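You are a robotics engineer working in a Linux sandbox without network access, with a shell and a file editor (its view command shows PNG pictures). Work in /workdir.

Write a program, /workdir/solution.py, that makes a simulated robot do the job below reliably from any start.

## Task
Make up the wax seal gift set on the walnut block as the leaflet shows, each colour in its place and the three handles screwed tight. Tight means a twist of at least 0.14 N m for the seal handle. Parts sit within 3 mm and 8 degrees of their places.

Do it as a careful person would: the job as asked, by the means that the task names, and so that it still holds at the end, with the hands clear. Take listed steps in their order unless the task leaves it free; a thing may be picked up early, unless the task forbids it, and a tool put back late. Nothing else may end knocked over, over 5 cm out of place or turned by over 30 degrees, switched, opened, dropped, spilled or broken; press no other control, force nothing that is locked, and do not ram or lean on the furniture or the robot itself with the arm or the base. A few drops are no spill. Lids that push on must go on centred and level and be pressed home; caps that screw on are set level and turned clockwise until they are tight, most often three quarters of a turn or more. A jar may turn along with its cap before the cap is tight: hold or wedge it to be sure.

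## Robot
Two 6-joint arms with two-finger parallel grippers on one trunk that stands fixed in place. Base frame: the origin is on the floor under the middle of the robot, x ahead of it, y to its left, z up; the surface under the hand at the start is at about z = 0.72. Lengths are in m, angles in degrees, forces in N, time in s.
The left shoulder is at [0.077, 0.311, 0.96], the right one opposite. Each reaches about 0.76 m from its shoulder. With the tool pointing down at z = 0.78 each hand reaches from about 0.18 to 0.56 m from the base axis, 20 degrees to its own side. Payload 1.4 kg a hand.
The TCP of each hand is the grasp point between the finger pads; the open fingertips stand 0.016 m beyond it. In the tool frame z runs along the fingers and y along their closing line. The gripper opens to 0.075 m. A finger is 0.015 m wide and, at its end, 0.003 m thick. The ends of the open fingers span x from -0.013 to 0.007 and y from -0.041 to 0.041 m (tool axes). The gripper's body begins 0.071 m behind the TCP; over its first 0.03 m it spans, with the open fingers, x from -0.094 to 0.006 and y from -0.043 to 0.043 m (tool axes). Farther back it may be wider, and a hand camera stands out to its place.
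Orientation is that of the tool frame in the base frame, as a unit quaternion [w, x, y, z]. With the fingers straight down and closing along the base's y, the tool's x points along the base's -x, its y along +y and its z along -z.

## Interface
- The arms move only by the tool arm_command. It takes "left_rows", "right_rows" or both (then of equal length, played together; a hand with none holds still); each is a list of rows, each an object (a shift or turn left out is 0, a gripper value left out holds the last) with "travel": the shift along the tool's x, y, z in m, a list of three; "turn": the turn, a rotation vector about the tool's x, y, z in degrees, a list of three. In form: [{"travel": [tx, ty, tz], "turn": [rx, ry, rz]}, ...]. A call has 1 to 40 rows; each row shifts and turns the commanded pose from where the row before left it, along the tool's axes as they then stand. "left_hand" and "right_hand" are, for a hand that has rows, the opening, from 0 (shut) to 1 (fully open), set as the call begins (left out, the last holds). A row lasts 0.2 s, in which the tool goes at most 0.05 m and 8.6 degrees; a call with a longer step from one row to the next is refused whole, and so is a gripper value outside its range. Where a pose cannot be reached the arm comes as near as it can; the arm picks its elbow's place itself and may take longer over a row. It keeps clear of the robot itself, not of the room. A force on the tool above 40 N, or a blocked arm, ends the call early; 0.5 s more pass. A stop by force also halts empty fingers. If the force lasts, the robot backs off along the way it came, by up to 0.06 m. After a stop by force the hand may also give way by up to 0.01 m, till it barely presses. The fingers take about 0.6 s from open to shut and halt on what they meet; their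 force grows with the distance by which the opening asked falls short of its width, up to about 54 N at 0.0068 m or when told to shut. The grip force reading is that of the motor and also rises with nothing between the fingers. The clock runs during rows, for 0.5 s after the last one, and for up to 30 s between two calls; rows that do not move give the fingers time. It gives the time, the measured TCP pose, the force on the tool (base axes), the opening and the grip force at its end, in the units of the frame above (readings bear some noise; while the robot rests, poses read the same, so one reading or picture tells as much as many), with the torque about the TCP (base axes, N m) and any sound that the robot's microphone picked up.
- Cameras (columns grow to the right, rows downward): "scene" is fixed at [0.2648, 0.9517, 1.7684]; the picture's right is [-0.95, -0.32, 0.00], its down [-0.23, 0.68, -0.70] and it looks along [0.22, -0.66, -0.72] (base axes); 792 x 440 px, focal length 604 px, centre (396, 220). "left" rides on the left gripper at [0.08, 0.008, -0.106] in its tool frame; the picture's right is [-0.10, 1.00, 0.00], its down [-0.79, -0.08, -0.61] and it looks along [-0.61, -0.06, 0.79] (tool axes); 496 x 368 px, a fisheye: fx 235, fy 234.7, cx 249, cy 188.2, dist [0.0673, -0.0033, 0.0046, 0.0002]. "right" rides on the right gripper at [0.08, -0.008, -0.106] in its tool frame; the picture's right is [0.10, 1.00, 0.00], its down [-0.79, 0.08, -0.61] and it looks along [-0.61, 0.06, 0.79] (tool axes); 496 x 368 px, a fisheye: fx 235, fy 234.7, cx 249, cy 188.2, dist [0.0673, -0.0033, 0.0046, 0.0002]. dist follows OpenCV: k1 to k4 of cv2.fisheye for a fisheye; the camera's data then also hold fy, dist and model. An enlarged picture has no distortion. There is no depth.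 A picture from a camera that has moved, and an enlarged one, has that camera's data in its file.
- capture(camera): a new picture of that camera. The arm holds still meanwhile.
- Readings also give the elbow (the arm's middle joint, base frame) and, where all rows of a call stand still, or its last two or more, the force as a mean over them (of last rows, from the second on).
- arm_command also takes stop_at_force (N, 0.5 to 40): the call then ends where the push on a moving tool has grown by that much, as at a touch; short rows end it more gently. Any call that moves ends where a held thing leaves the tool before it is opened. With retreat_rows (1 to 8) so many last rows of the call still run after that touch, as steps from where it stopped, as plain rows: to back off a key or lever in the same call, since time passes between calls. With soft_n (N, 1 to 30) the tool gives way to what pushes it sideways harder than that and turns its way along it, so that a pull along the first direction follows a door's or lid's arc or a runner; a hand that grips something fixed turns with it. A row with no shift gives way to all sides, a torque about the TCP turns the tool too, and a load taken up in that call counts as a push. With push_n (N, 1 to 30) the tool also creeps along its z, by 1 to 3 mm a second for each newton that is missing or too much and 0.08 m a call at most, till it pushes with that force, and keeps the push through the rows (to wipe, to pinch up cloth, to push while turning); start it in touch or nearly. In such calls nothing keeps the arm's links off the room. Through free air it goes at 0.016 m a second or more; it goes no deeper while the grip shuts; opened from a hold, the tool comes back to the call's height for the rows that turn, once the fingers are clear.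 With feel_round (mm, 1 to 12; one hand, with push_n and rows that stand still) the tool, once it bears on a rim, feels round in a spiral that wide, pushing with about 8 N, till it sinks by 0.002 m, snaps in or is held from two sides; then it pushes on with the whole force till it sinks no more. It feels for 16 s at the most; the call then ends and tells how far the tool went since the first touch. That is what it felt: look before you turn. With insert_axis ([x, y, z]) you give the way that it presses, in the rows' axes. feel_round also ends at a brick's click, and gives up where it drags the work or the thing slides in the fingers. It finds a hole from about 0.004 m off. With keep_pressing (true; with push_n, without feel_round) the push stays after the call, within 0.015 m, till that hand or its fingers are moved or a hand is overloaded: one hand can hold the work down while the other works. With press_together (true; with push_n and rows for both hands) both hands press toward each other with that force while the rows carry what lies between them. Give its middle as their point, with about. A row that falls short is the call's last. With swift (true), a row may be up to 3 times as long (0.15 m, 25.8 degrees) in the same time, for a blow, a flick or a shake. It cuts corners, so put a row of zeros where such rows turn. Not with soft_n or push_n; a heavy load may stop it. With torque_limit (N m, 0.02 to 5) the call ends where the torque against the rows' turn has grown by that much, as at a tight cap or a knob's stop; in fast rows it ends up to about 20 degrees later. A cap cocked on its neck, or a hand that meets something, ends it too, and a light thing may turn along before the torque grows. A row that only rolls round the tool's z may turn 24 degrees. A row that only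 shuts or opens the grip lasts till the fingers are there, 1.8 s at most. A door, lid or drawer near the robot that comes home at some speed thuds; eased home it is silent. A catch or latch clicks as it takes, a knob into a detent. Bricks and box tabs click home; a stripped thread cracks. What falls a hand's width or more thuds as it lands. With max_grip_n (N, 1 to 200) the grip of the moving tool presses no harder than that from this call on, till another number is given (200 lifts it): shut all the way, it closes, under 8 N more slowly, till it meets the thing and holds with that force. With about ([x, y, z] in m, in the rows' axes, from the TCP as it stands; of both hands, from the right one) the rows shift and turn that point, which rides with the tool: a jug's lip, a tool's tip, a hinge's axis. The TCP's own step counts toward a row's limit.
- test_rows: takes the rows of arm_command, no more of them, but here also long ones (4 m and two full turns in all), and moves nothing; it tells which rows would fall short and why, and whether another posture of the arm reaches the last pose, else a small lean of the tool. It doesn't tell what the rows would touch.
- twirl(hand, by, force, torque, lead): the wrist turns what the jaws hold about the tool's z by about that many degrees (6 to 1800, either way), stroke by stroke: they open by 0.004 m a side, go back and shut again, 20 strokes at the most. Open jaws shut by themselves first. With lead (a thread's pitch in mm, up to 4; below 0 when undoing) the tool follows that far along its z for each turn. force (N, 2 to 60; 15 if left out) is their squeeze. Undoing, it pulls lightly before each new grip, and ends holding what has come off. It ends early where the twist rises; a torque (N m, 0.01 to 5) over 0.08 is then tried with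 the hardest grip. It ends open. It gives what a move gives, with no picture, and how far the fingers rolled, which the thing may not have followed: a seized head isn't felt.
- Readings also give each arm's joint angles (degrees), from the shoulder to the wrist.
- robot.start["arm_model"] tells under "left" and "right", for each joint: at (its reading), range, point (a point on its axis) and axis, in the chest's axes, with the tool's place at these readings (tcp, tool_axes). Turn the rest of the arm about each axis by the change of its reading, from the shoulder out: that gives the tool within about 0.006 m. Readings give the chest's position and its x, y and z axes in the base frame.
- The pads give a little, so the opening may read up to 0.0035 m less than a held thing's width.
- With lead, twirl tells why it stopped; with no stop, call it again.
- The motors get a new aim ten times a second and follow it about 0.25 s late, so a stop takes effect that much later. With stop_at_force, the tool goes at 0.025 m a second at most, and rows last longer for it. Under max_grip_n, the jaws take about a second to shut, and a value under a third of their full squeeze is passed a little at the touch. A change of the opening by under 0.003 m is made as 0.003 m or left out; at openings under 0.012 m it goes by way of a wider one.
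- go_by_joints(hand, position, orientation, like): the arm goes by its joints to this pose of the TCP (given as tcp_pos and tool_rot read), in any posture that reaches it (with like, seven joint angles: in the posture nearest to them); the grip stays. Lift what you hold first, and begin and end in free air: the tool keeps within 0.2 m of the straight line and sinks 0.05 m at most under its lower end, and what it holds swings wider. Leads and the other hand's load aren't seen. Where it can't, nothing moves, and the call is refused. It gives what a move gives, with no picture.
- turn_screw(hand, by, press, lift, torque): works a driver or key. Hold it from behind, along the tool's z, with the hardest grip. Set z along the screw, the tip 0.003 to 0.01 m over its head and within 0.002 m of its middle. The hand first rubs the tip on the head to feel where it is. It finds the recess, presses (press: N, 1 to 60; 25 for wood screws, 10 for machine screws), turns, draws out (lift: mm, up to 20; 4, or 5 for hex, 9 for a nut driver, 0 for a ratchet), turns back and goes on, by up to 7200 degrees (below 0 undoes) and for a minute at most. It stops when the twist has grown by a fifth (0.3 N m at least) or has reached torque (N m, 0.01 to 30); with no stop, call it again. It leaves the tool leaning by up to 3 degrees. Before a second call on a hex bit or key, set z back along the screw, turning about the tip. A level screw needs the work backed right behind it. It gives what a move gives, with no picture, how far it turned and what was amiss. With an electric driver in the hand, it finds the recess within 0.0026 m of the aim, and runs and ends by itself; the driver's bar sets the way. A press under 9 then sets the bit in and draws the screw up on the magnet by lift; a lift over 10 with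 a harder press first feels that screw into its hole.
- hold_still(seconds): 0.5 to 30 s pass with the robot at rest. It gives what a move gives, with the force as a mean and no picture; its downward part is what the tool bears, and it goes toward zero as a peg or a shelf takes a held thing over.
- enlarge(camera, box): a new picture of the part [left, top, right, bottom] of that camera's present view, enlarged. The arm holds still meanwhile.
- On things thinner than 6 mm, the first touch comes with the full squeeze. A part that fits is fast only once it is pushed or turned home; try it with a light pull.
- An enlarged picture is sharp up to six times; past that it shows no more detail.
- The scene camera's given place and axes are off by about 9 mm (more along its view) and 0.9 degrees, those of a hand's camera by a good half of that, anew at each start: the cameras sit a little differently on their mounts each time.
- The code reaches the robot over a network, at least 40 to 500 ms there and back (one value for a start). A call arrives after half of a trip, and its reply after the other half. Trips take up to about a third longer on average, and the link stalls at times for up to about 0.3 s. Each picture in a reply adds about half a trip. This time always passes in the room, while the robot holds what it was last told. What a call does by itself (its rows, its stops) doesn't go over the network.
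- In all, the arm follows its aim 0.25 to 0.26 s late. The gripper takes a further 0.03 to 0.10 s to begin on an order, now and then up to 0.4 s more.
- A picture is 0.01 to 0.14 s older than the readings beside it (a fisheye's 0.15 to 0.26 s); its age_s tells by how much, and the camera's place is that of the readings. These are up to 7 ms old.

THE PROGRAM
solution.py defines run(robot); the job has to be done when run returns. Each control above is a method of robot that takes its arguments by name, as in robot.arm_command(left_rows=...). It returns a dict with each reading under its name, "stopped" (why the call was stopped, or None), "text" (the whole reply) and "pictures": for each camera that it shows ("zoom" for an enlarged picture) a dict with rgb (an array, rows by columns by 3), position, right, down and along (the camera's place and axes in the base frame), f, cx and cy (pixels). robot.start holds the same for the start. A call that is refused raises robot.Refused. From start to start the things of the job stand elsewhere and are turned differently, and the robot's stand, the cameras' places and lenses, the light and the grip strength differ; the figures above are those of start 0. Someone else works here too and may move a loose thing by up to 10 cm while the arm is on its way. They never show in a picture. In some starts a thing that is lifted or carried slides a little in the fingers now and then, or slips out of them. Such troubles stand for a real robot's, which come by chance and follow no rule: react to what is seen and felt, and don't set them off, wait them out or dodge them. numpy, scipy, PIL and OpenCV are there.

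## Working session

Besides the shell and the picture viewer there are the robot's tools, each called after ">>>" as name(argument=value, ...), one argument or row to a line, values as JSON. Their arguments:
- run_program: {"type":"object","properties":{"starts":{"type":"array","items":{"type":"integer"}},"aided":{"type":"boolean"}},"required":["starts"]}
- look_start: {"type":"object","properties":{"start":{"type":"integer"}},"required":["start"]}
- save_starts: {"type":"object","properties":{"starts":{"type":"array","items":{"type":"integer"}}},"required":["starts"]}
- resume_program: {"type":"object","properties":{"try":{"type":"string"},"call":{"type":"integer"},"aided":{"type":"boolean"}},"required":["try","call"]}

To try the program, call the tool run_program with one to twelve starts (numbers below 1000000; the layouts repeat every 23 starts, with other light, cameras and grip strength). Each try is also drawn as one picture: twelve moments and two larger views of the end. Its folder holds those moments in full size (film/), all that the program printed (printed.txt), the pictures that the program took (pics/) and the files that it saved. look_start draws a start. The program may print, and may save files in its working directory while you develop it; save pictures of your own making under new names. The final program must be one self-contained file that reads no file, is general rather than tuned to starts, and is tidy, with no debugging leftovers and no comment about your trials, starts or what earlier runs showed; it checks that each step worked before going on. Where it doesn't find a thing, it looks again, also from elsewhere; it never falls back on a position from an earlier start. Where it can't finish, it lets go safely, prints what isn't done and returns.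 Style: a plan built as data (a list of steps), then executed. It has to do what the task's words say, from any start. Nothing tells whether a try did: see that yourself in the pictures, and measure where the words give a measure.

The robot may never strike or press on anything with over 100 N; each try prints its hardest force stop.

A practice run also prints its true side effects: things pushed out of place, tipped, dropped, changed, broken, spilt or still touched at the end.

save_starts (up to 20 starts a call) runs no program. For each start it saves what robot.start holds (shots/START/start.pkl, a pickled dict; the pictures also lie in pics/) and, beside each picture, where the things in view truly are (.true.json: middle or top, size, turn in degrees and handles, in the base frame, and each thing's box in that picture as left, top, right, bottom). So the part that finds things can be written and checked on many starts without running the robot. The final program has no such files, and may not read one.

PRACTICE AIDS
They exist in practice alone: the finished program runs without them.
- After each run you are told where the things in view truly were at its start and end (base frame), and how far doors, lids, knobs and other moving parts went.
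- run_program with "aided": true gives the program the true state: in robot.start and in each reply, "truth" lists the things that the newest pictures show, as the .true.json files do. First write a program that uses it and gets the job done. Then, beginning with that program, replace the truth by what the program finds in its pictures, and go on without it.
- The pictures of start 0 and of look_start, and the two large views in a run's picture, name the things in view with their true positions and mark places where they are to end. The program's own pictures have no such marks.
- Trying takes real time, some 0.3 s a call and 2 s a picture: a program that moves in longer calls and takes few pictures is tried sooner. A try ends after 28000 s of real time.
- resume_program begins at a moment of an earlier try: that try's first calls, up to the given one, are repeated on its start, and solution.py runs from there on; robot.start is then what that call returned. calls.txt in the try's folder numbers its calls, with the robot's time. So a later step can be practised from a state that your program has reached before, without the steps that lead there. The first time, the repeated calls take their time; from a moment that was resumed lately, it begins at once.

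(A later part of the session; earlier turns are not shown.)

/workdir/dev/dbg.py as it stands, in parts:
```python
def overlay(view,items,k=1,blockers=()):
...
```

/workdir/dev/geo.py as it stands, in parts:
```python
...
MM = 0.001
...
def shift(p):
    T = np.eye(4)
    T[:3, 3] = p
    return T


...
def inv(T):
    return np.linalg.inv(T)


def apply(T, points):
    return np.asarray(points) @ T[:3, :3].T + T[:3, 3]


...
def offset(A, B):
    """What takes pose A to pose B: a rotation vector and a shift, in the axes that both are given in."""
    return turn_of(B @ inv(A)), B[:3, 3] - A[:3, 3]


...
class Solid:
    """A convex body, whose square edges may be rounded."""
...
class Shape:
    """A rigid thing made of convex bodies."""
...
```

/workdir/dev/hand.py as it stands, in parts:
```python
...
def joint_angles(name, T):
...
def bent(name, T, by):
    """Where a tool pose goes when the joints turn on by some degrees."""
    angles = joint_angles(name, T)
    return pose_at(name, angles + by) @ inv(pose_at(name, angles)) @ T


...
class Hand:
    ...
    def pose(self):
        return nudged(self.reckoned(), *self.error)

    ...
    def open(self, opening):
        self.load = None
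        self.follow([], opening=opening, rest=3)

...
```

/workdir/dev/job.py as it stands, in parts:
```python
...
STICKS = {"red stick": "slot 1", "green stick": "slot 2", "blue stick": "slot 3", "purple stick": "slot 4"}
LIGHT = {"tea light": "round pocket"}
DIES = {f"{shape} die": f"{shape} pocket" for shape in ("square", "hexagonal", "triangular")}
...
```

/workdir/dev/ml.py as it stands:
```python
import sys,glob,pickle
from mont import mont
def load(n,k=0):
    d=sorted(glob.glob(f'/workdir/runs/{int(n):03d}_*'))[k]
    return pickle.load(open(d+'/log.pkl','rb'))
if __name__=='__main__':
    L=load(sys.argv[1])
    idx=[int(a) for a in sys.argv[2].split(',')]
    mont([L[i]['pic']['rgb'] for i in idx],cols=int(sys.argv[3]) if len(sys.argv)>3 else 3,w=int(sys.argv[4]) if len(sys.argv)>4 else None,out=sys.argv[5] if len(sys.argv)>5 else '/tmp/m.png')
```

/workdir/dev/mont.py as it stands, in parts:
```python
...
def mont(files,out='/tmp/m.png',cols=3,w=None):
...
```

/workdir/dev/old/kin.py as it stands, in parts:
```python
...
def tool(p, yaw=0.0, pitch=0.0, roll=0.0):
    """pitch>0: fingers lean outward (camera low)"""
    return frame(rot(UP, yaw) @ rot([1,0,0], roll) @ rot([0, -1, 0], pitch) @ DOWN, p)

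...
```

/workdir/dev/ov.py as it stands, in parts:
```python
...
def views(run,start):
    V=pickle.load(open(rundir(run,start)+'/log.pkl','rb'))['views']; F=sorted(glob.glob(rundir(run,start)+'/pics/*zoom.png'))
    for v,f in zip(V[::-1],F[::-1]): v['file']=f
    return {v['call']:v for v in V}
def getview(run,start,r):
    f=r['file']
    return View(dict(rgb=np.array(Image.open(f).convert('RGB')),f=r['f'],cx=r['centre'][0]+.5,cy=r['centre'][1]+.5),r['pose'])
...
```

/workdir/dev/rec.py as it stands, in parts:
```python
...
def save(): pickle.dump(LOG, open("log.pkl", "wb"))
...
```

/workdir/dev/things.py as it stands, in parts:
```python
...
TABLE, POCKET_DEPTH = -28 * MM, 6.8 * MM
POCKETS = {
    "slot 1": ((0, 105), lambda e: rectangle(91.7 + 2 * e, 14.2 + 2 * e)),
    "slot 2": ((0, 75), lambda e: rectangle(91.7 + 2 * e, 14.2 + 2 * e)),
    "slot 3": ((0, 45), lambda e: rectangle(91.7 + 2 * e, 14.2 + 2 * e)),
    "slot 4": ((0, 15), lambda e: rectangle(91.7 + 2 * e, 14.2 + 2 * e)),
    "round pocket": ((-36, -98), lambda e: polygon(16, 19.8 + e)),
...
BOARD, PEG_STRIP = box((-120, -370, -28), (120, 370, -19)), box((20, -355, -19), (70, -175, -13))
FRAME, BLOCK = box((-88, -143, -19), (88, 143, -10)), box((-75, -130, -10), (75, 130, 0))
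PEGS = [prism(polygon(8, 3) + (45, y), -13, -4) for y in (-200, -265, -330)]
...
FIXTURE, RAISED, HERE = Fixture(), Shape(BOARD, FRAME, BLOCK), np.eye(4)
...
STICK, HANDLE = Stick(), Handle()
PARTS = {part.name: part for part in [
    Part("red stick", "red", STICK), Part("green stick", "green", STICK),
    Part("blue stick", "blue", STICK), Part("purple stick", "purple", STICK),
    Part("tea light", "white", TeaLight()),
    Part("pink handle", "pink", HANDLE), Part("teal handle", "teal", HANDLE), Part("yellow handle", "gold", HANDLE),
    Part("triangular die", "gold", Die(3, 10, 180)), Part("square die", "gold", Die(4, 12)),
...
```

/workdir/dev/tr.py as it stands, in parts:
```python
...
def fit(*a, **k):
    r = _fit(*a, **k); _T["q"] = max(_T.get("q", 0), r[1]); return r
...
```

```bash
cd /workdir/runs; awk '/^297 /{f=1} f' 023_start5/trace.txt | grep -v "see \|anchor\|loc \|fit teal" | cut -c1-170 | head -90
```

```text
297  621   pressed [-0.5 -0.9  4.8] [ 0.  -0.1  0.6] F [-4.8, -1.7, 2.0] M [-0.06, 0.03, 0.04] w25.3
299  622    fit square die q0.74 at [ 35.4 -39.5  -7.2] t1.7 moved [-1.  -1.4 -0.5] [-0.9  0.7 -0.4] TRUE[ 2 -1  0] t0
299  622   gap 3.6 astray 1.6 F [-4.0, -1.4, 0.4] M [-0.02, 0.01, 0.03]
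301  631   shut w25.5 g34.7 F [-0.5, 0.7, 0.7]
302  637   pressed [-0.4 -1.7  4.7] [ 0.2 -0.   0.6] F [-4.5, -3.6, 3.7] M [-0.07, -0.05, 0.01] w25.5
304  638    fit square die q0.74 at [ 35.  -40.1  -6.6] t1.1 moved [-0.4 -1.  -2.1] [-1.2 -0.   0.2] TRUE[ 2  0 -1] t0
304  638   gap 3.0 astray 1.7 F [0.3, 0.7, 0.5] M [-0.01, 0.0, 0.03]
306  647   shut w25.5 g32.8 F [0.7, 0.7, -0.2]
307  653   pressed [-0.5 -0.4  3.1] [ 0.2 -0.   0.7] F [-5.3, -2.4, 3.0] M [-0.01, 0.0, 0.02] w25.5
309  654    fit square die q0.74 at [ 35.  -39.8  -6.9] t1.3 moved [-0.6 -1.2 -2.4] [-1.2  0.3 -0.1] TRUE[ 2  0 -1] t0
309  654   gap 2.4 astray 1.9 F [0.5, 0.1, 0.5] M [-0.04, 0.01, 0.04]
311  663   shut w25.5 g36.4 F [-5.7, -1.2, -1.5]
312  669   pressed [-0.   0.1  2.6] [ 0.5 -0.2  0.9] F [1.3, 0.3, 2.8] M [0.02, -0.01, 0.05] w25.5
314  670    fit square die q0.73 at [ 34.9 -40.1  -7.3] t1.5 moved [-0.6 -1.4 -2.1] [-1.4 -0.  -0.5] TRUE[2 0 0] t0
314  670   gap 2.1 astray 2.1 F [-4.8, -2.1, -0.4] M [0.01, 0.0, 0.02]
316  679   shut w25.6 g33.4 F [0.1, 0.3, 1.0]
317  685   pressed [-0.1 -0.1  3.2] [ 0.3 -0.1  0.7] F [-4.4, -1.8, 2.5] M [0.01, -0.02, 0.05] w25.6
319  686    fit square die q0.74 at [ 35.3 -40.   -6.5] t1.0 moved [-0.4 -0.9 -1.3] [-0.9  0.1  0.3] TRUE[ 2  0 -1] t0
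319  686   gap 1.2 astray 1.1 F [-3.1, -1.5, -0.8] M [0.02, 0.06, -0.01]
321  695   shut w25.6 g35.6 F [-4.9, -1.3, -1.0]
322  701   pressed [0.9 0.3 2.7] [ 0.4 -0.2  0.6] F [-5.2, -2.5, 0.8] M [0.05, -0.04, 0.05] w25.6
324  703    fit square die q0.73 at [ 35.  -39.6  -7.2] t1.7 moved [-0.9 -1.4 -2. ] [-1.3  0.6 -0.4] TRUE[ 2 -1  0] t0
324  703   gap 1.0 astray 2.0 F [0.1, -0.2, 0.4] M [0.02, -0.03, 0.03]
326  711   shut w25.5 g37.8 F [0.8, 0.5, -0.7]
327  717   pressed [0.6 1.  1.8] [0.3 0.  0.9] F [-1.3, -0.1, 0.9] M [0.06, -0.01, 0.05] w25.5
329  718    fit square die q0.72 at [ 34.9 -40.1  -7. ] t1.4 moved [-0.8 -1.2 -2.1] [-1.4  0.1 -0.2] TRUE[2 0 0] t0
329  718   gap 0.1 astray 1.9 F [-0.3, -0.2, -0.1] M [0.06, -0.02, 0.03]
331  727   shut w25.3 g36.7 F [2.5, 1.1, 1.8]
332  733   pressed [-0.6 -0.1  3.1] [ 0.3 -0.3  0.8] F [-3.4, -1.5, 3.0] M [-0.03, 0.0, 0.03] w25.3
334  734    fit square die q0.73 at [ 35.1 -39.7  -7. ] t1.6 moved [-0.9 -1.3 -2.4] [-1.2  0.5 -0.2] TRUE[ 2 -1  0] t0
334  734   gap -0.2 astray 1.9 F [-4.0, -2.0, 0.1] M [0.03, 0.0, 0.02]
336  743   shut w25.5 g38.8 F [-4.1, -2.5, 0.4]
337  749   pressed [-0.9 -1.6  4.1] [-0.1 -0.   0.8] F [2.7, 1.5, 7.9] M [-0.14, 0.13, 0.05] w25.5
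339  750    fit square die q0.75 at [ 35.2 -39.7  -6.9] t1.6 moved [-0.9 -1.3 -2.6] [-1.1  0.5 -0.1] TRUE[ 2  0 -1] t0
339  750   gap -0.6 astray 1.8 F [1.9, -0.2, 0.9] M [0.01, 0.03, 0.01]
341  759   shut w25.5 g32.0 F [-1.1, -0.5, 1.0]
342  767   pressed [-0.6 -1.5  3.2] [-0.1 -0.1  2.6] F [-6.3, -3.1, 2.3] M [0.03, -0.01, 0.38] w25.3
344  768    fit square die q0.74 at [ 35.3 -39.7  -6.3] t1.4 moved [-0.7 -1.2 -2.6] [-1.   0.5  0.5] TRUE[ 2  0 -1] t0
344  768   gap -1.1 astray 1.5 F [3.9, 2.0, -0.3] M [-0.01, 0.05, 0.01]
346  777   shut w25.6 g38.6 F [-5.0, -2.2, -1.1]
347  787   pressed [-1.  -0.5  1. ] [-0.   0.5  2.4] F [4.7, 2.2, 3.9] M [0.0, 0.08, 0.35] w25.5
349  788    fit square die q0.73 at [ 34.8 -40.2  -6.9] t1.3 moved [-0.6 -1.2 -2.7] [-1.5 -0.1 -0.1] TRUE[ 2  0 -1] t0
349  788   gap -1.2 astray 2.1 F [-1.4, 0.7, -0.2] M [0.02, -0.05, -0.01]
351  797   shut w25.6 g34.9 F [-5.6, -2.3, -1.0]
352  803   pressed [-0.9 -0.9  0.5] [-0.2  0.2  2.4] F [-4.3, -3.2, -0.2] M [0.07, -0.02, 0.33] w25.5
354  804    fit square die q0.74 at [ 34.9 -39.9  -6.2] t1.5 moved [-0.7 -1.3 -2.8] [-1.4  0.3  0.6] TRUE[ 1  0 -1] t0
354  804   gap -0.9 astray 1.9 F [4.2, 1.1, -0.3] M [-0.02, 0.01, 0.03]
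356  812   shut w25.3 g38.6 F [4.6, 0.4, 3.9]
357  814   ! right F [-6.4 -1.6  0.2] stopped in row 3 (right hand): the torque grew by the amount asked; the commanded pose is now the measured one stopped in row 3 (rig
357  814   pressed [ 2.5 -7.7  4.7] [ -0.8  -0.3 149.1] F [-6.4, -1.6, 0.2] M [-0.03, -0.04, -0.01] w25.5
359  815    fit square die q0.55 at [ 36.2 -39.7 -13.3] t6.1 moved [-3.9  4.6  1.2] [ 1.2  1.2 -6.5] TRUE[ 0 -1  6] t0
359  815   gap -3.8 astray 5.7 F [1.7, 0.6, 0.0] M [0.0, -0.01, 0.02]
361  819   shut w25.3 g37.8 F [3.8, 2.1, 4.5]
362  825   pressed [-1.3 -0.8  1.9] [-0.3  0.5  2.2] F [-5.0, -2.9, 1.5] M [0.0, -0.05, 0.38] w25.3
364  826    fit square die q0.73 at [ 34.7 -40.   -8.5] t2.0 moved [-1.  -1.8 -2.6] [-1.7  0.3 -1.8] TRUE[2 0 1] t0
364  826   gap -0.8 astray 3.1 F [-3.3, -2.3, 0.0] M [-0.01, -0.01, 0.0]
366  835   shut w25.5 g33.4 F [5.6, 3.0, 0.8]
367  841   pressed [-1.3 -0.7  1. ] [-0.2  0.4  2.5] F [-5.2, -3.4, 0.1] M [0.03, -0.01, 0.37] w25.5
369  843    fit square die q0.71 at [ 34.4 -40.4  -8.1] t1.8 moved [-0.8 -1.6 -2.6] [-2.  -0.2 -1.3] TRUE[2 0 1] t0
369  843   gap -0.9 astray 3.0 F [0.2, 1.2, 0.0] M [-0.01, 0.03, 0.03]
371  852   shut w25.6 g34.7 F [-6.8, -2.0, -1.5]
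372  858   pressed [-1.4 -0.9  0.6] [-0.   0.3  2.3] F [-6.0, -2.4, -0.4] M [0.07, -0.01, 0.35] w25.5
374  859    fit square die q0.70 at [ 34.4 -40.4  -8.3] t1.9 moved [-0.8 -1.7 -2.6] [-1.9 -0.2 -1.5] TRUE[2 0 1] t0
374  859   gap -0.9 astray 3.1 F [-3.4, -1.2, -1.4] M [0.03, 0.01, 0.01]
376  868   shut w25.1 g37.8 F [-5.5, -1.5, -0.7]
377  874   pressed [-1.5 -1.1  1.9] [-0.2  0.5  2.6] F [-4.6, -2.3, 1.8] M [0.08, -0.03, 0.4] w25.3
379  875    fit square die q0.71 at [ 34.2 -40.5  -8.2] t1.7 moved [-0.6 -1.6 -2.7] [-2.1 -0.4 -1.4] TRUE[2 0 1] t0
379  875   gap -1.2 astray 3.2 F [0.0, 0.0, 0.6] M [-0.01, 0.02, 0.05]
381  884   shut w25.5 g38.1 F [-5.4, -1.3, 0.4]
382  890   pressed [-1.5 -0.5  1.7] [0.  0.1 2.6] F [4.5, 1.3, 4.1] M [0.0, 0.03, 0.4] w25.3
384  891    fit square die q0.71 at [ 34.2 -40.2  -8.6] t2.3 moved [-1.1 -2.  -2.5] [-2.2  0.  -1.8] TRUE[2 0 1] t0
384  891   gap -0.7 astray 3.5 F [0.6, 0.1, 1.2] M [-0.02, 0.0, 0.01]
386  900   shut w25.5 g36.6 F [-5.2, -2.4, -0.4]
387  906   pressed [-1.5 -0.9  1.5] [-0.2  0.7  2.6] F [-6.0, -2.6, 0.5] M [0.0, -0.07, 0.38] w25.3
389  907    fit square die q0.72 at [ 34.4 -40.4  -7.3] t1.7 moved [-0.6 -1.6 -2.9] [-1.9 -0.3 -0.5] TRUE[2 0 0] t0
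389  907   gap -1.0 astray 2.7 F [2.6, 0.5, 0.6] M [-0.03, 0.01, 0.01]
391  916   shut w25.6 g34.0 F [4.7, 2.5, 0.4]
392  922   pressed [-2.3 -0.6  0.2] [-0.4  0.6  4.4] F [-4.3, -2.6, 0.3] M [-0.03, -0.04, 0.76] w25.8
394  924    fit square die q0.54 at [ 35.4 -39.   -5.9] t4.9 moved [-3.8 -3.2 -3.2] [-1.3  1.8  0.9] TRUE[ 1 -2 -2] t0
394  924   gap 1.7 astray 2.7 F [-4.9, -3.0, -0.1] M [0.0, -0.01, 0.05]
396  932   shut w25.6 g40.1 F [-5.8, -1.7, -1.6]
397  933   ! right F [-5.2 -1.8 -1.4] stopped in row 3 (right hand): the torque grew by the amount asked; the commanded pose is now the measured one stopped in row 3 (rig
397  933   pressed [ 0.2 -6.2  1.5] [  0.1  -0.  149.1] F [-5.2, -1.8, -1.4] M [0.02, -0.02, 0.04] w25.5
399  934    fit square die q0.48 at [ 36.9 -39.6 -15.3] t4.4 moved [-4.4 -0.1 -0.5] [ 0.9  1.3 -8.6] TRUE[-1 -1  8] t0
399  934   gap -4.4 astray 6.9 F [-0.1, -0.6, -0.6] M [0.07, 0.01, -0.01]
401  938   shut w25.5 g38.0 F [5.1, 1.0, 1.8]
402  944   pressed [-1.4 -0.9  1.5] [-0.5  0.6  2.3] F [-4.5, -2.5, 0.5] M [0.06, 0.01, 0.4] w25.3
404  945    fit square die q0.72 at [ 34.6 -39.9  -7.5] t2.0 moved [-0.9 -1.8 -2.8] [-1.8  0.3 -0.7] TRUE[2 0 0] t0
404  945   gap -0.9 astray 2.7 F [4.8, 1.3, 0.3] M [-0.01, 0.01, 0.02]
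406  954   shut w25.1 g37.2 F [5.0, 1.7, 1.9]
```

```bash
cd /workdir/dev; grep -il "crack" ../runs/023*/trace.txt; grep -h -o "sound[^|]*" ../runs/023*/trace.txt | sort | uniq -c; cat lib.py | head -40; cat > c47.py <<'E'
from ov import *
np.set_printoptions(precision=1,suppress=True,linewidth=200)
def seat(p): return shift(np.r_[np.array(POCKETS[p][0])*MM,-POCKET_DEPTH])
ims=[]
for s,cs in ((0,(268,657)),(2,(278,)),(5,(294,)),(1,(237,))):
    V=views(23,s)
    for c in cs:
        r=V[c]; v=getview(23,s,r); tool=v.pose@inv(r['mount'])
        things=[(PARTS[n].form.shape,seat(p)) for n,p in {**STICKS,**LIGHT,**DIES}.items()]+[(HANDLE.shape,seat('square pocket')@shift(Z*.021))]
        allsh=Shape(BOARD,PEG_STRIP,FRAME,BLOCK,*PEGS,*[Solid(apply(T,so.corners)) for sh,T in things for so in sh.solids])
        best=max((fit(v,allsh,shift(np.array(d)*MM),2,8,[],None,sp,HERE,tool[:3,3]) for d in product((-12,0,12),(-12,0,12),(-8,0,8)) for sp in (20,)),key=lambda f:f[1])
        T=inv(best[0])@tool; rk=r['base']@bent(r['hand'],r['reading'],r['bias']); rr,pp=offset(rk,T)
        q=joint_angles(r['hand'],inv(r['base'])@T)-joint_angles(r['hand'],r['reading'])
        print(s,c,'q%.2f'%best[1],'rot',rr,'pos',pp*1000,'in tool',tool[:3,:3].T@rr,tool[:3,:3].T@pp*1000,'\n    joints',joint_angles(r['hand'],r['reading']),'dq',q,'bias',r['bias'])
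        ims.append(overlay(v,[(allsh,best[0],(0,255,255))]))
mont(ims,cols=3,w=500)
E
OMP_NUM_THREADS=1 python3 c47.py
```

```text
import os
for _f in ('geo','vis','things','hand','see','plan','work','job','dbg'): exec(open('/workdir/dev/'+_f+'.py').read())
from ml import *
np.set_printoptions(precision=2,suppress=True,linewidth=200)
def LV(l): return View(l['pic'],l['pose'])
def loadrun(name): return pickle.load(open(glob.glob(f'/workdir/runs/{name}*/log.pkl')[0],'rb'))
0 268 q0.66 rot [0.2 0.6 0. ] pos [-6.8  1.5 -3.2] in tool [ 0.3  0.1 -0.6] [ 2.8 -6.9  1.6] 
    joints [-21.7  70.5  30.5  60.9 -56.2  74. ] dq [-0.1 -2.7  6.4  0.6 -2.7 -1.3] bias [ 0.   0.5 -0.7  4.  -2.7 -1. ]
0 657 q0.71 rot [0.2 0.8 0.3] pos [-6.8  3.3 -3.5] in tool [ 0.1 -0.  -0.9] [ 4.  -7.3  0.2] 
    joints [-22.   71.1  28.7  61.8 -56.2  73.9] dq [ 0.  -3.5  8.1 -0.4 -2.7 -1.6] bias [-0.1  0.7 -0.9  4.1 -2.7 -1.1]
2 278 q0.27 rot [-1.9  0.5  1.3] pos [13.4  4.6 10.7] in tool [-0.9 -1.9 -1. ] [ -5.3  12.9 -11. ] 
    joints [-14.8  75.8  17.   77.7 -56.6  69.5] dq [ 3.8  0.6 -7.4 -2.6  1.   2.8] bias [ 2.6 -0.5 -0.1 -3.9  2.8  3.8]
5 294 q0.75 rot [0.2 0.7 0. ] pos [-3.3 -1.1 -1.5] in tool [-0.6 -0.3  0.1] [1.1 3.5 1.2] 
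    joints [ 20.4  66.9  22.8  82.4  14.4 -72.2] dq [-3.3 -1.6  2.8  0.8  0.3 -3.4] bias [-3.2  0.1 -0.8  2.2 -0.2 -3.3]
1 237 q0.69 rot [-0.2 -0.2  0.1] pos [ 0.4 -0.4  3. ] in tool [ 0.1  0.2 -0.3] [-1.8 -0.4 -2.5] 
    joints [ 20.5  73.   18.8  73.3  44.5 -67.7] dq [-1.4  2.5 -5.2  3.4 -2.  -2.3] bias [-1.4  0.9 -1.   1.  -1.8 -2. ]
```

View /tmp/m.png

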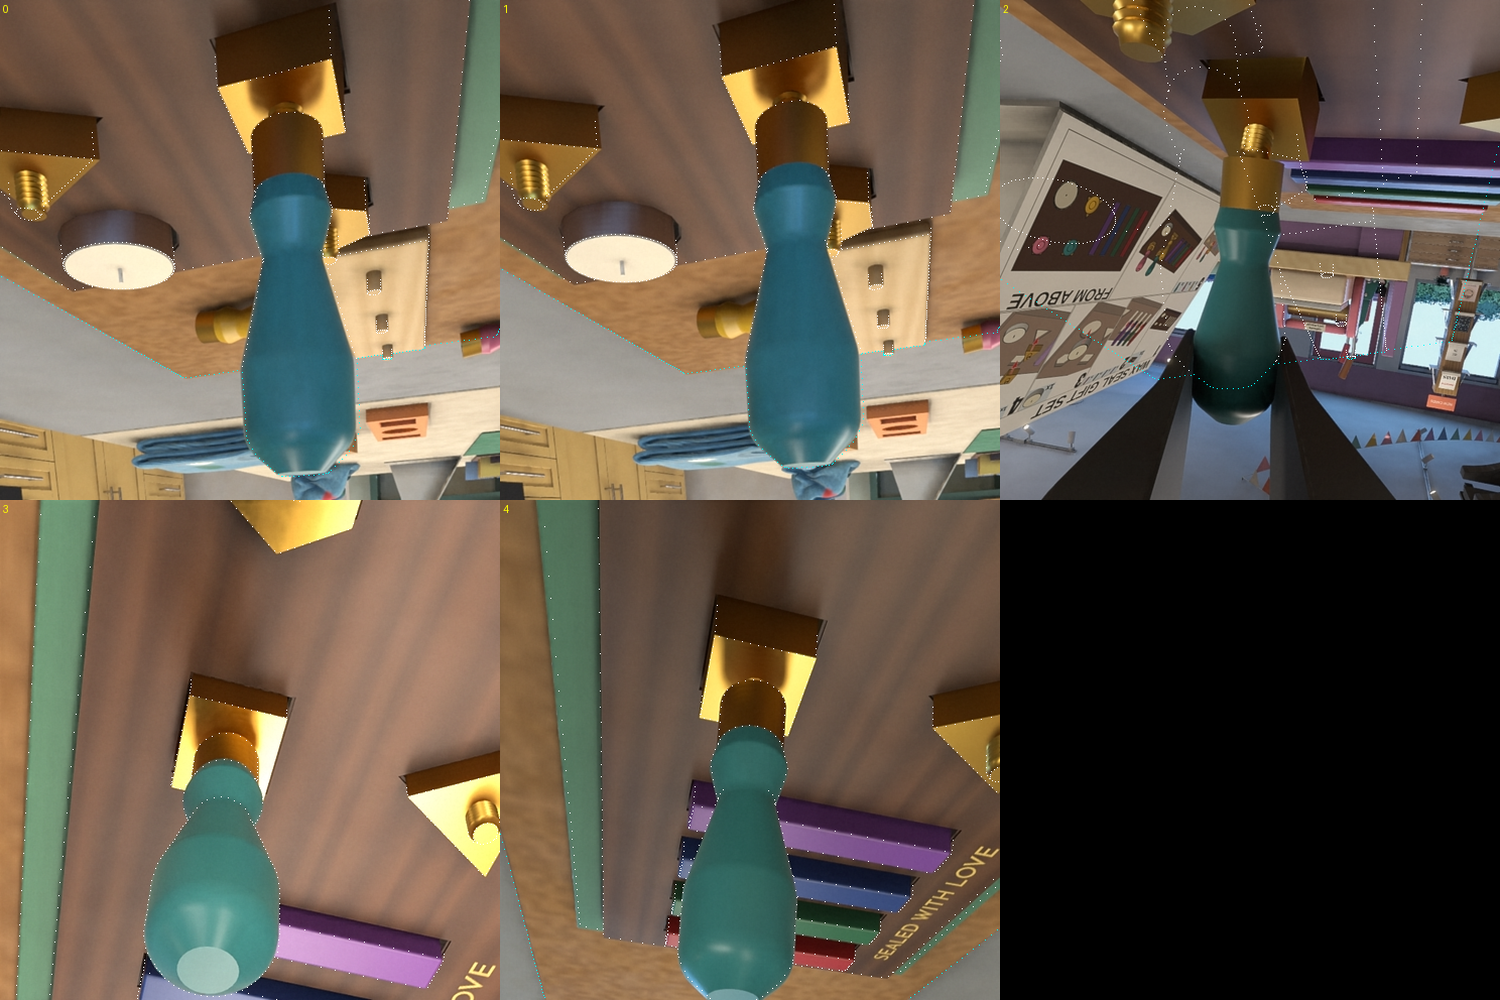

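```bash
cd /workdir/runs; sed -n 73,148p 023_start0/trace.txt | cut -c1-210 | grep -v anchor; ls 023_start2/pics | wc -l; ls 023_start2/pics | tail -3
```

```text
 78  190 STEP 4 the blue stick in slot 3 cpu 55
 80  195    see blue stic 0.63 [ -3 399 -20] t89 TRUE[ 4 -1 -2] t90
 80  195  take left cost 15.2 w15 open29 lean13 roll-1 skew0 room58
 82  199    see blue stic 0.76 [ -2 399 -21] t89 TRUE[ 3 -1 -1] t90
 82  199  take left cost 13.7 w15 open29 lean15 roll-1 skew0 room61
 85  207   shut w14.0 g16.0 F [-0.4, 0.3, 2.2]
 87  208    fit blue stick q0.89 at [ -4.6 391.5  20.1] t89.8 moved [-0.1  0.1 -0.3] [-0.7  0.3 -2.8] TRUE[ 3 -2  1] t90
 87  208  put False [-219.   -23.1   -8.8] r[ 56.3 154.8  41.5]
 89  215    fit blue stick q0.87 at [-218.7  -21.4   32.9] t150.0 moved [-0.6 -0.2  0.5] [-0.  -1.  -0.3] TRUE[1 4 1] t150
 91  219   pressed [-1.3  0.2 -0. ] [-0.3 -0.6 -0.3] F [-0.2, 0.5, 1.3] M [-0.01, 0.01, -0.03] w14.0
 96  232    loc q0.45 shown0.09 [-0.2  0.3 -0. ] [ 0.1 -1.1  1.6]
 96  232    see blue stic 0.84 [-211  -10  -21] t0
 96  232  take right cost 2.2 w13 open27 lean30 roll-0 skew0 room22
 98  238    see blue stic 0.89 [-209   -7  -20] t1 
 98  238  take right cost 0.7 w13 open27 lean31 roll-0 skew0 room21
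101  245   shut w12.0 g16.3 F [-1.3, -1.2, 1.0]
103  246    fit blue stick q0.70 at [-208.6   -6.2   15.4] t0.7 moved [-1.1 -0.3 -0.3] [-0.6  0.7 -0.8] TRUE[-1 -3 -1] t180
103  246  put True [ 0.  45.  -6.8] r[0. 0. 0.]
105  256    loc q0.53 shown0.43 [0.3 0.5 0.4] [-0.7 -3.2 -0. ]
105  256    fit blue stick q0.80 at [-4.  42.8 27.2] t1.2 moved [0.  0.3 0.1] [-1.1 -0.1  0.4] TRUE[ 4  0 -3] t179
107  258    loc q0.46 shown0.39 [-0.2 -0.6 -0.2] [ 1.8  0.1 -1.4]
107  258    fit blue stick q0.79 at [-0.5 45.2  4.1] t0.4 moved [-0.2  0.2  0. ] [-1.1 -0.1  0.5] TRUE[ 2  0 -2] t179
108  262   pressed [2.4 2.1 9.4] [-0.1 -0.9 -0. ] F [-2.1, -1.6, 10.5] M [0.02, 0.14, 0.04] w12.0
109  262    loc q0.44 shown0.38 [-0.1 -0.3 -0. ] [2.1 0.4 0.8]
109  262    fit blue stick q0.79 at [ 5.8 47.8  0. ] t0.3 moved [0.5 1.4 0.2] [ 0.9  0.3 -1. ] TRUE[ 0  0 -1] t180
111  264    loc q0.48 shown0.40 [ 0.   0.4 -0.1] [-1.5 -0.7 -1. ]
111  264    fit blue stick q0.80 at [-1.1 45.9  3.7] t0.5 moved [-0.2  0.3  0. ] [-0.8 -0.1  0.2] TRUE[ 3  0 -1] t180
112  267   pressed [2.1 1.1 9. ] [-0.1 -1.  -0.1] F [-1.3, -1.1, 10.2] M [0.04, 0.18, -0.03] w12.0
113  267    loc q0.43 shown0.38 [-2.2  0.2 -0.1] [ 6.4  0.6 -3.2]
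113  267    fit blue stick q0.81 at [ 9.4 45.7 -4.9] t2.3 moved [ 0.   0.8 -0.1] [ 0.8  0.1 -1.4] TRUE[-4  2  4] t180
115  269    loc q0.40 shown0.39 [-0.3  0.  -0.1] [ 0.4 -0.7 -3.1]
115  269    fit blue stick q0.80 at [-1.1 41.9 -0.7] t1.0 moved [ 0.4  0.9 -0. ] [-0.6 -0.   0.5] TRUE[-5  1  4] t178
116  274   pressed [1.2 1.5 4. ] [ 0.2 -0.3 -0. ] F [0.1, 1.0, 4.9] M [-0.05, 0.14, 0.03] w12.0
117  274    loc q0.44 shown0.38 [0.1 0.1 0.1] [-0.6  0.2  1.8]
117  274    fit blue stick q0.77 at [ 0.9 46.8 -4.7] t0.2 moved [-0.5  0.2 -0.2] [ 0.3 -0.1 -0.9] TRUE[-5  1  5] t178
120  278    loc q0.37 shown0.46 [ 1.9 -2.  -0. ] [ 1.4 -0.3 -4.3]
120  278    fit blue stick q0.82 at [ 1.6 46.7 -4.6] t1.3 moved [-0.1 -1.3 -0.2] [1.4 1.7 2.2] TRUE[-5  1  4] t180
120  278  sits blue stick False 3.9
123  290    loc q0.55 shown0.64 [-0.1  0.6 -0.1] [ 0.1  1.  -0.5]
123  290    fit blue stick q0.72 at [-2.3 46.7 -4.1] t4.3 moved [-3.1 -3.   0.9] [-2.7  2.2  2.7] TRUE[-1  1  4] t180
123  290  sits blue stick False 3.8
125  293    loc q0.41 shown0.58 [ 0.2 -0.  -0.1] [-1.2 -1.1 -0.6]
125  293    fit blue stick q0.76 at [-2.5 48.7 -2.1] t0.5 moved [ 0.4 -0.3 -0.3] [-2.5  3.6  4.7] TRUE[-1 -1  2] t180
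125  293  sits blue stick False 5.0
127  298    loc q0.52 shown0.62 [ 0.1 -0.5  0.6] [-1.2  2.2 -1.2]
127  298    fit blue stick q0.87 at [-4.6 47.7 -1.2] t1.9 moved [-0.3 -1.9  0.9] [-4.8  2.7  5.6] TRUE[1 0 1] t180
127  298  sits blue stick False 5.6
127  298 SETBACK not in place: blue stick
127  298 RECOVER
129  302 STEP 4 the blue stick in slot 3 cpu 67
131  305    loc q0.52 shown0.82 [-0.1  0.3 -0.1] [-1.3  1.4 -1.7]
131  305    see blue stic 0.74 [-4 49  8] t0 TRUE[ 0 -1 -1] t180
131  305  take left cost 0.9 w13 open27 lean15 roll0 skew0 room41
133  309    loc q0.56 shown0.52 [-0.2 -0.7 -0.3] [-0.4 -0.8 -3.2]
133  309    see blue stic 0.89 [-5 48  7] t0 TRUE[1 0 0] t180; tea light 0.15 [118  52  -8] t9; tea light 0.24 [119 -64  -8] t9; tea light 0.18 [119  26  -7] t13; square di 0.35 [ 97 -86   1] t38
133  309  take left cost -0.6 w13 open27 lean15 roll0 skew0 room41
136  319   shut w12.0 g19.6 F [0.7, -0.6, 0.7]
138  320    loc q0.57 shown0.52 [0.4 0.6 0.3] [0.4 1.3 2.3]
138  320    fit blue stick q0.91 at [-5.2 49.9 41.9] t0.9 moved [ 0.6  0.3 -0.1] [-2.1  0.3 -3.2] TRUE[ 1  0 -1] t179
138  320  put True [ 0.  45.  -6.8] r[0. 0. 0.]
140  323    loc q0.58 shown0.49 [ 0.1 -0.   0. ] [0.4 1.1 0.7]
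140  323    fit blue stick q0.92 at [ 0.9 46.9 29. ] t0.4 moved [-0.2 -0.  -0. ] [ 0.1 -0.  -0.1] TRUE[1 0 0] t179
142  325    loc q0.56 shown0.46 [-0.1  0.1  0.1] [ 0.6  1.  -0.2]
142  325    fit blue stick q0.92 at [ 1.9 46.4  5.7] t0.4 moved [ 0.1 -0.  -0.1] [-0.1 -0.   0.1] TRUE[ 1  0 -1] t180
143  328   pressed [-0.3 -0.4  2.9] [ 0.2 -0.2 -0.1] F [-1.1, 1.3, 5.9] M [-0.01, 0.02, -0.05] w12.0
144  328    loc q0.52 shown0.44 [ 0.  -0.  -0.1] [ 0.4 -0.   0.9]
144  328    fit blue stick q0.91 at [-0.5 44.8 -5.4] t0.5 moved [-0.1  0.7 -0. ] [-0.6  0.   0.7] TRUE[ 1  0 -2] t180
147  332    loc q0.52 shown0.51 [-0.2 -0.8 -0. ] [-0.4 -0.8 -4.7]
147  332    fit blue stick q0.91 at [ 0.6 43.9 -6.4] t1.1 moved [-0.6  1.  -0.2] [ 0.7 -1.   0.4] TRUE[ 0  1 -1] t180
147  332  sits blue stick True 1.6
800
996_zoom.png
998_zoom.json
998_zoom.png
```

```bash
cd /workdir/runs; awk '/STEP 7/{f=1} /STEP 8/{f=0} f' 023_start1/trace.txt | cut -c1-200 | grep -v anchor; echo; awk '/STEP 4/{f=1} /STEP 5/{f=0} f' 023_start2/trace.txt | cut -c1-200 | grep -v anchor
```

```text
116  255 STEP 7 the tea light in the round pocket cpu 61
118  259    see tea light 0.86 [ 30 213 -12] t0 TRUE[ 1 -1  1] t0
118  259  take left cost 1.0 w38 open54 lean40 roll-0 skew0 room51
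120  264    loc q0.54 shown0.34 [-0.1 -0.2  0.2] [-0.9  0.5  2.3]
120  264    see tea light 0.77 [ 30 213 -10] t1 TRUE[ 1 -1 -1] t0
120  264  take left cost -0.5 w38 open54 lean41 roll-0 skew0 room53
123  270   shut w36.7 g8.9 F [-1.1, -0.1, 1.2]
125  272    loc q0.60 shown0.15 [-0.2 -0.  -0.2] [ 0.3  0.7 -0.7]
125  272    fit tea light q0.80 at [ 31.4 212.7  23. ] t0.5 moved [0.8 0.2 1.7] [ 0.7 -1.3 -1.9] TRUE[1 0 0] t0
125  272  put True [-36.  -98.   -6.8] r[0. 0. 0.]
127  277    loc q0.29 shown0.00 [ 0.9  0.9 -0.6] [-0.5  2.8  0.2]
127  277    fit tea light q0.80 at [-35.  -98.2  25.7] t0.1 moved [-0.1  0.1  0.7] [ 0.3 -0.7 -0.2] TRUE[-3  4 -2] t1
129  279    loc q0.37 shown0.19 [ 0.4  0.4 -0.5] [ 0.9  0.9 -3.1]
129  279    fit tea light q0.77 at [-34.2 -97.4   1.1] t0.6 moved [0.  0.1 0.6] [ 0.3 -0.8 -0.2] TRUE[-4  4  1] t1
130  282   pressed [ 2.7 -2.8  4.5] [-0.6 -0.3 -0. ] F [-3.4, 1.9, 5.4] M [0.0, -0.02, -0.02] w36.7
131  282    loc q0.51 shown0.18 [-0.  -0.2  0.3] [-2.2  1.6  1.4]
131  282    fit tea light q0.80 at [-36.  -98.2  -3.6] t14.1 moved [13.5  6.1 -2.8] [-0.  -0.7 -0.1] TRUE[-2  5  1] t14
131  282 SETBACK the tea light does not go in
131  282 RECOVER
132  284  put True False
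133  287   ! left F [ 1.5 -2.6  0.8] stopped in row 10 (left hand): the force on the tool changed by as much as was asked; the commanded pose now lies on the row's line, as far along as the tool got s
133  287   pressed [ 1.7 -2.5 45.5] [-0.7 -0.4 -0.2] F [1.5, -2.6, 0.8] M [0.06, 0.0, 0.03] w36.7
135  290 STEP 7 the tea light in the round pocket cpu 65
138  300    loc q0.44 shown0.60 [-0.1 -0.1 -0. ] [1.3 0.2 0.7]
138  300    see tea light 0.44 [-35 -98   0] t0 TRUE[0 0 1] t0; teal hand 0.32 [-125 -162  -10] t74; triangula 0.64 [ -26 -171   -6] t2 TRUE[ 0 -5 -1] t0
138  300  take right cost 4.4 w38 open54 lean20 roll0 skew0 room44
140  307    loc q0.51 shown0.46 [-0.3  0.3 -0. ] [ 2.2 -1.   1.2]
140  307    see tea light 0.52 [-35 -98   1] t1 TRUE[0 0 0] t0; triangula 0.60 [ -26 -171   -6] t1 TRUE[ 0 -5 -1] t0
140  307  take right cost -0.1 w38 open54 lean21 roll-1 skew0 room45
143  317   shut w36.7 g11.6 F [-1.0, -0.4, 1.9]
145  319    loc q0.50 shown0.29 [-0.  -0.1  0.1] [-1.2 -1.1 -0.7]
145  319    fit tea light q0.79 at [-35.9 -95.9  34.2] t1.9 moved [-0.   1.4 -3.8] [ 0.5  3.3 -1.6] TRUE[ 0 -2  1] t0
145  319  put True [-36.  -98.   -6.8] r[0. 0. 0.]
147  321    loc q0.53 shown0.32 [-0.2  0.   0.1] [ 0.6 -1.8  0.5]
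147  321    fit tea light q0.78 at [-36.  -99.6  26.7] t0.2 moved [-0.1  0.2 -0.4] [-0.1  0.   0. ] TRUE[ 0 -2  1] t2
149  323    loc q0.46 shown0.20 [0. 0. 0.] [ 0.4 -0.7  0.5]
149  323    fit tea light q0.75 at [ -35.1 -100.4    6.2] t1.1 moved [-0.8 -0.8 -1.3] [ 0.2 -0.8  0.6] TRUE[ 0 -2  1] t2
150  326   pressed [ 0.5 -0.1  1.9] [-0.3 -0.2 -0.1] F [-0.3, 0.0, 4.2] M [-0.02, 0.12, -0.03] w36.7
151  326    loc q0.45 shown0.21 [0.1 0.1 0.2] [0.  0.2 0.8]
151  326    fit tea light q0.84 at [-35.5 -97.7  -7.3] t0.8 moved [0.8 0.7 1. ] [ 0.1  0.3 -0.1] TRUE[-1 -1  0] t0
154  329    loc q0.48 shown0.24 [-0.  -0.1 -0.5] [-0.3 -0.6 -2.4]
154  329    fit tea light q0.94 at [-35.9 -99.1  -6.6] t0.3 moved [0.3 0.  0.3] [ 0.1 -1.2  0.2] TRUE[0 0 0] t0
154  329  sits tea light True 1.0

 76  185 STEP 4 the blue stick in slot 3 cpu 61
 78  188    see blue stic 0.80 [124 295 -11] t1 TRUE[-6 -2 -1] t0; tea light 0.16 [220 292 -14] t16
 78  188  take left cost 4.6 w13 open25 lean39 roll25 skew24 room29
 80  197    see blue stic 0.60 [122 296 -10] t1 TRUE[-4 -3 -2] t0
 80  197  take left cost 3.1 w13 open25 lean38 roll25 skew24 room29
 83  204   shut w0.0 g25.2 F [-2.2, 0.5, -0.7]
 83  204 SETBACK the fingers have missed the blue stick
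 83  204 RECOVER
 85  207 STEP 4 the blue stick in slot 3 cpu 66
 87  212    see blue stic 0.75 [143 297 -21] t89 TRUE[-6 -4 -1] t90; tea light 0.16 [219 291 -16] t14
 87  212  take left cost 19.7 w15 open27 lean25 roll25 skew24 room25
 89  220    see blue stic 0.67 [141 298 -21] t90 TRUE[-4 -5 -1] t90
 89  220  take left cost 18.3 w15 open27 lean24 roll24 skew24 room23
 92  228   shut w15.5 g16.4 F [2.2, 0.6, 3.4]
 94  229    fit blue stick q0.43 at [122.9 295.1  16.6] t66.0 moved [-1.1  1.  -0.2] [-0.2 -2.5  0. ] TRUE[-4 -4 -5] t83
 94  229    fit blue stick q0.43 at [122.9 295.1  16.6] t66.0 moved [-1.   1.  -0.1] [-0.2 -2.5  0. ] TRUE[-4 -4 -5] t83
 94  229  put False [-211.8  188.7   -8.8] r[148.  -26.1  -7. ]
 97  240    fit blue stick q0.45 at [-212.7  183.4   35.8] t149.5 moved [2.1 5.3 6.4] [-1.5 -3.8  3.7] TRUE[ 4  6 -2] t165
 97  240    fit blue stick q0.49 at [-214.4  184.    36. ] t151.1 moved [3.  3.  3.9] [-3.1 -3.   3.8] TRUE[ 6  5 -2] t165
 99  244   pressed [0.3 1.  2.7] [ 0.4  0.1 -0.2] F [-0.4, -0.4, 1.5] M [-0.05, 0.03, 0.01] w15.2
101  246   ! left F [ 0.2  1.2 -1.5]  left hand out of reach, approached as far as the arm can: row 2 (row 2: the arm would meet the robot's body; short by 0.01 m and 0.0 degrees)
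103  251    see blue stic 0.88 [-208  192  -20] t1 
103  251  take left cost 2.1 w13 open27 lean14 roll0 skew0 room22
105  254    see blue stic 0.69 [-206  193  -21] t2 ; tea light 0.29 [-63 247 -10] t0
105  254  take left cost 0.6 w13 open27 lean15 roll1 skew0 room22
108  260   shut w12.2 g19.2 F [0.1, 0.2, -0.6]
110  261    fit blue stick q0.78 at [-204.2  192.8   12.8] t0.4 moved [ 1.3 -0.5  0.7] [ 1.3 -0.9 -0.9] TRUE[-2 -2  2] t180
110  261  put True [ 0.  45.  -6.8] r[  0.   0. 180.]
112  265    loc q0.58 shown0.48 [ 0.1 -0.4  0.1] [-0.8  0.6 -0.3]
112  265    fit blue stick q0.79 at [-1.9 45.9 27.7] t1.1 moved [ 0.1  1.5 -0.1] [-0.5  0.1  1. ] TRUE[ 1  0 -1] t180
114  267    loc q0.55 shown0.44 [-0.   0.2  0.1] [ 0.3  1.1 -0.1]
114  267    fit blue stick q0.78 at [-0.3 46.8  5.5] t0.7 moved [ 0.5  0.1 -0. ] [-0.3  0.2  0.6] TRUE[ 1 -1 -2] t180
115  270   pressed [0.6 0.6 3.5] [ 0.1  0.1 -0.1] F [-3.4, 1.8, 4.1] M [0.07, -0.13, 0.0] w12.2
116  270    loc q0.50 shown0.41 [-0.  -0.1 -0. ] [-0.1 -0.3  0.9]
116  270    fit blue stick q0.76 at [-0.3 45.5 -4. ] t2.4 moved [-0.1  2.3 -0.1] [-0.5  0.1  1.5] TRUE[ 1 -1 -2] t179
119  273    loc q0.52 shown0.54 [-0.1 -0.7 -0.1] [-0.6 -1.6 -3.3]
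119  273    fit blue stick q0.77 at [-0.1 45.  -5.2] t1.7 moved [ 0.9  1.4 -0.5] [ 0.1 -0.2  1.6] TRUE[ 1  0 -2] t180
119  273  sits blue stick True 1.8
```

```bash
cd /workdir/dev; sed -i "s|F=sorted(glob.glob(rundir(run,start)+'/pics/\*zoom.png'))|F=sorted(glob.glob(rundir(run,start)+'/pics/*zoom.png'),key=lambda f:int(f.split('/')[-1].split('_')[0]))|" ov.py; OMP_NUM_THREADS=1 python3 ov.py 23 0 107,109,113,115,117,120 3 520; cp /tmp/m.png /tmp/m1.png;  OMP_NUM_THREADS=1 python3 ov.py 23 1 127,129,131 3 520; cp /tmp/m.png /tmp/m2.png; OMP_NUM_THREADS=1 python3 ov.py 23 5 243,245,247 3 520; python3 -c "
from PIL import Image
a=[Image.open(f) for f in ('/tmp/m2.png','/tmp/m.png')]
m=Image.new('RGB',(a[0].width,a[0].height+a[1].height)); m.paste(a[0],(0,0)); m.paste(a[1],(0,a[0].height)); m.save('/tmp/m2.png')"
```

```text
(no output)
```

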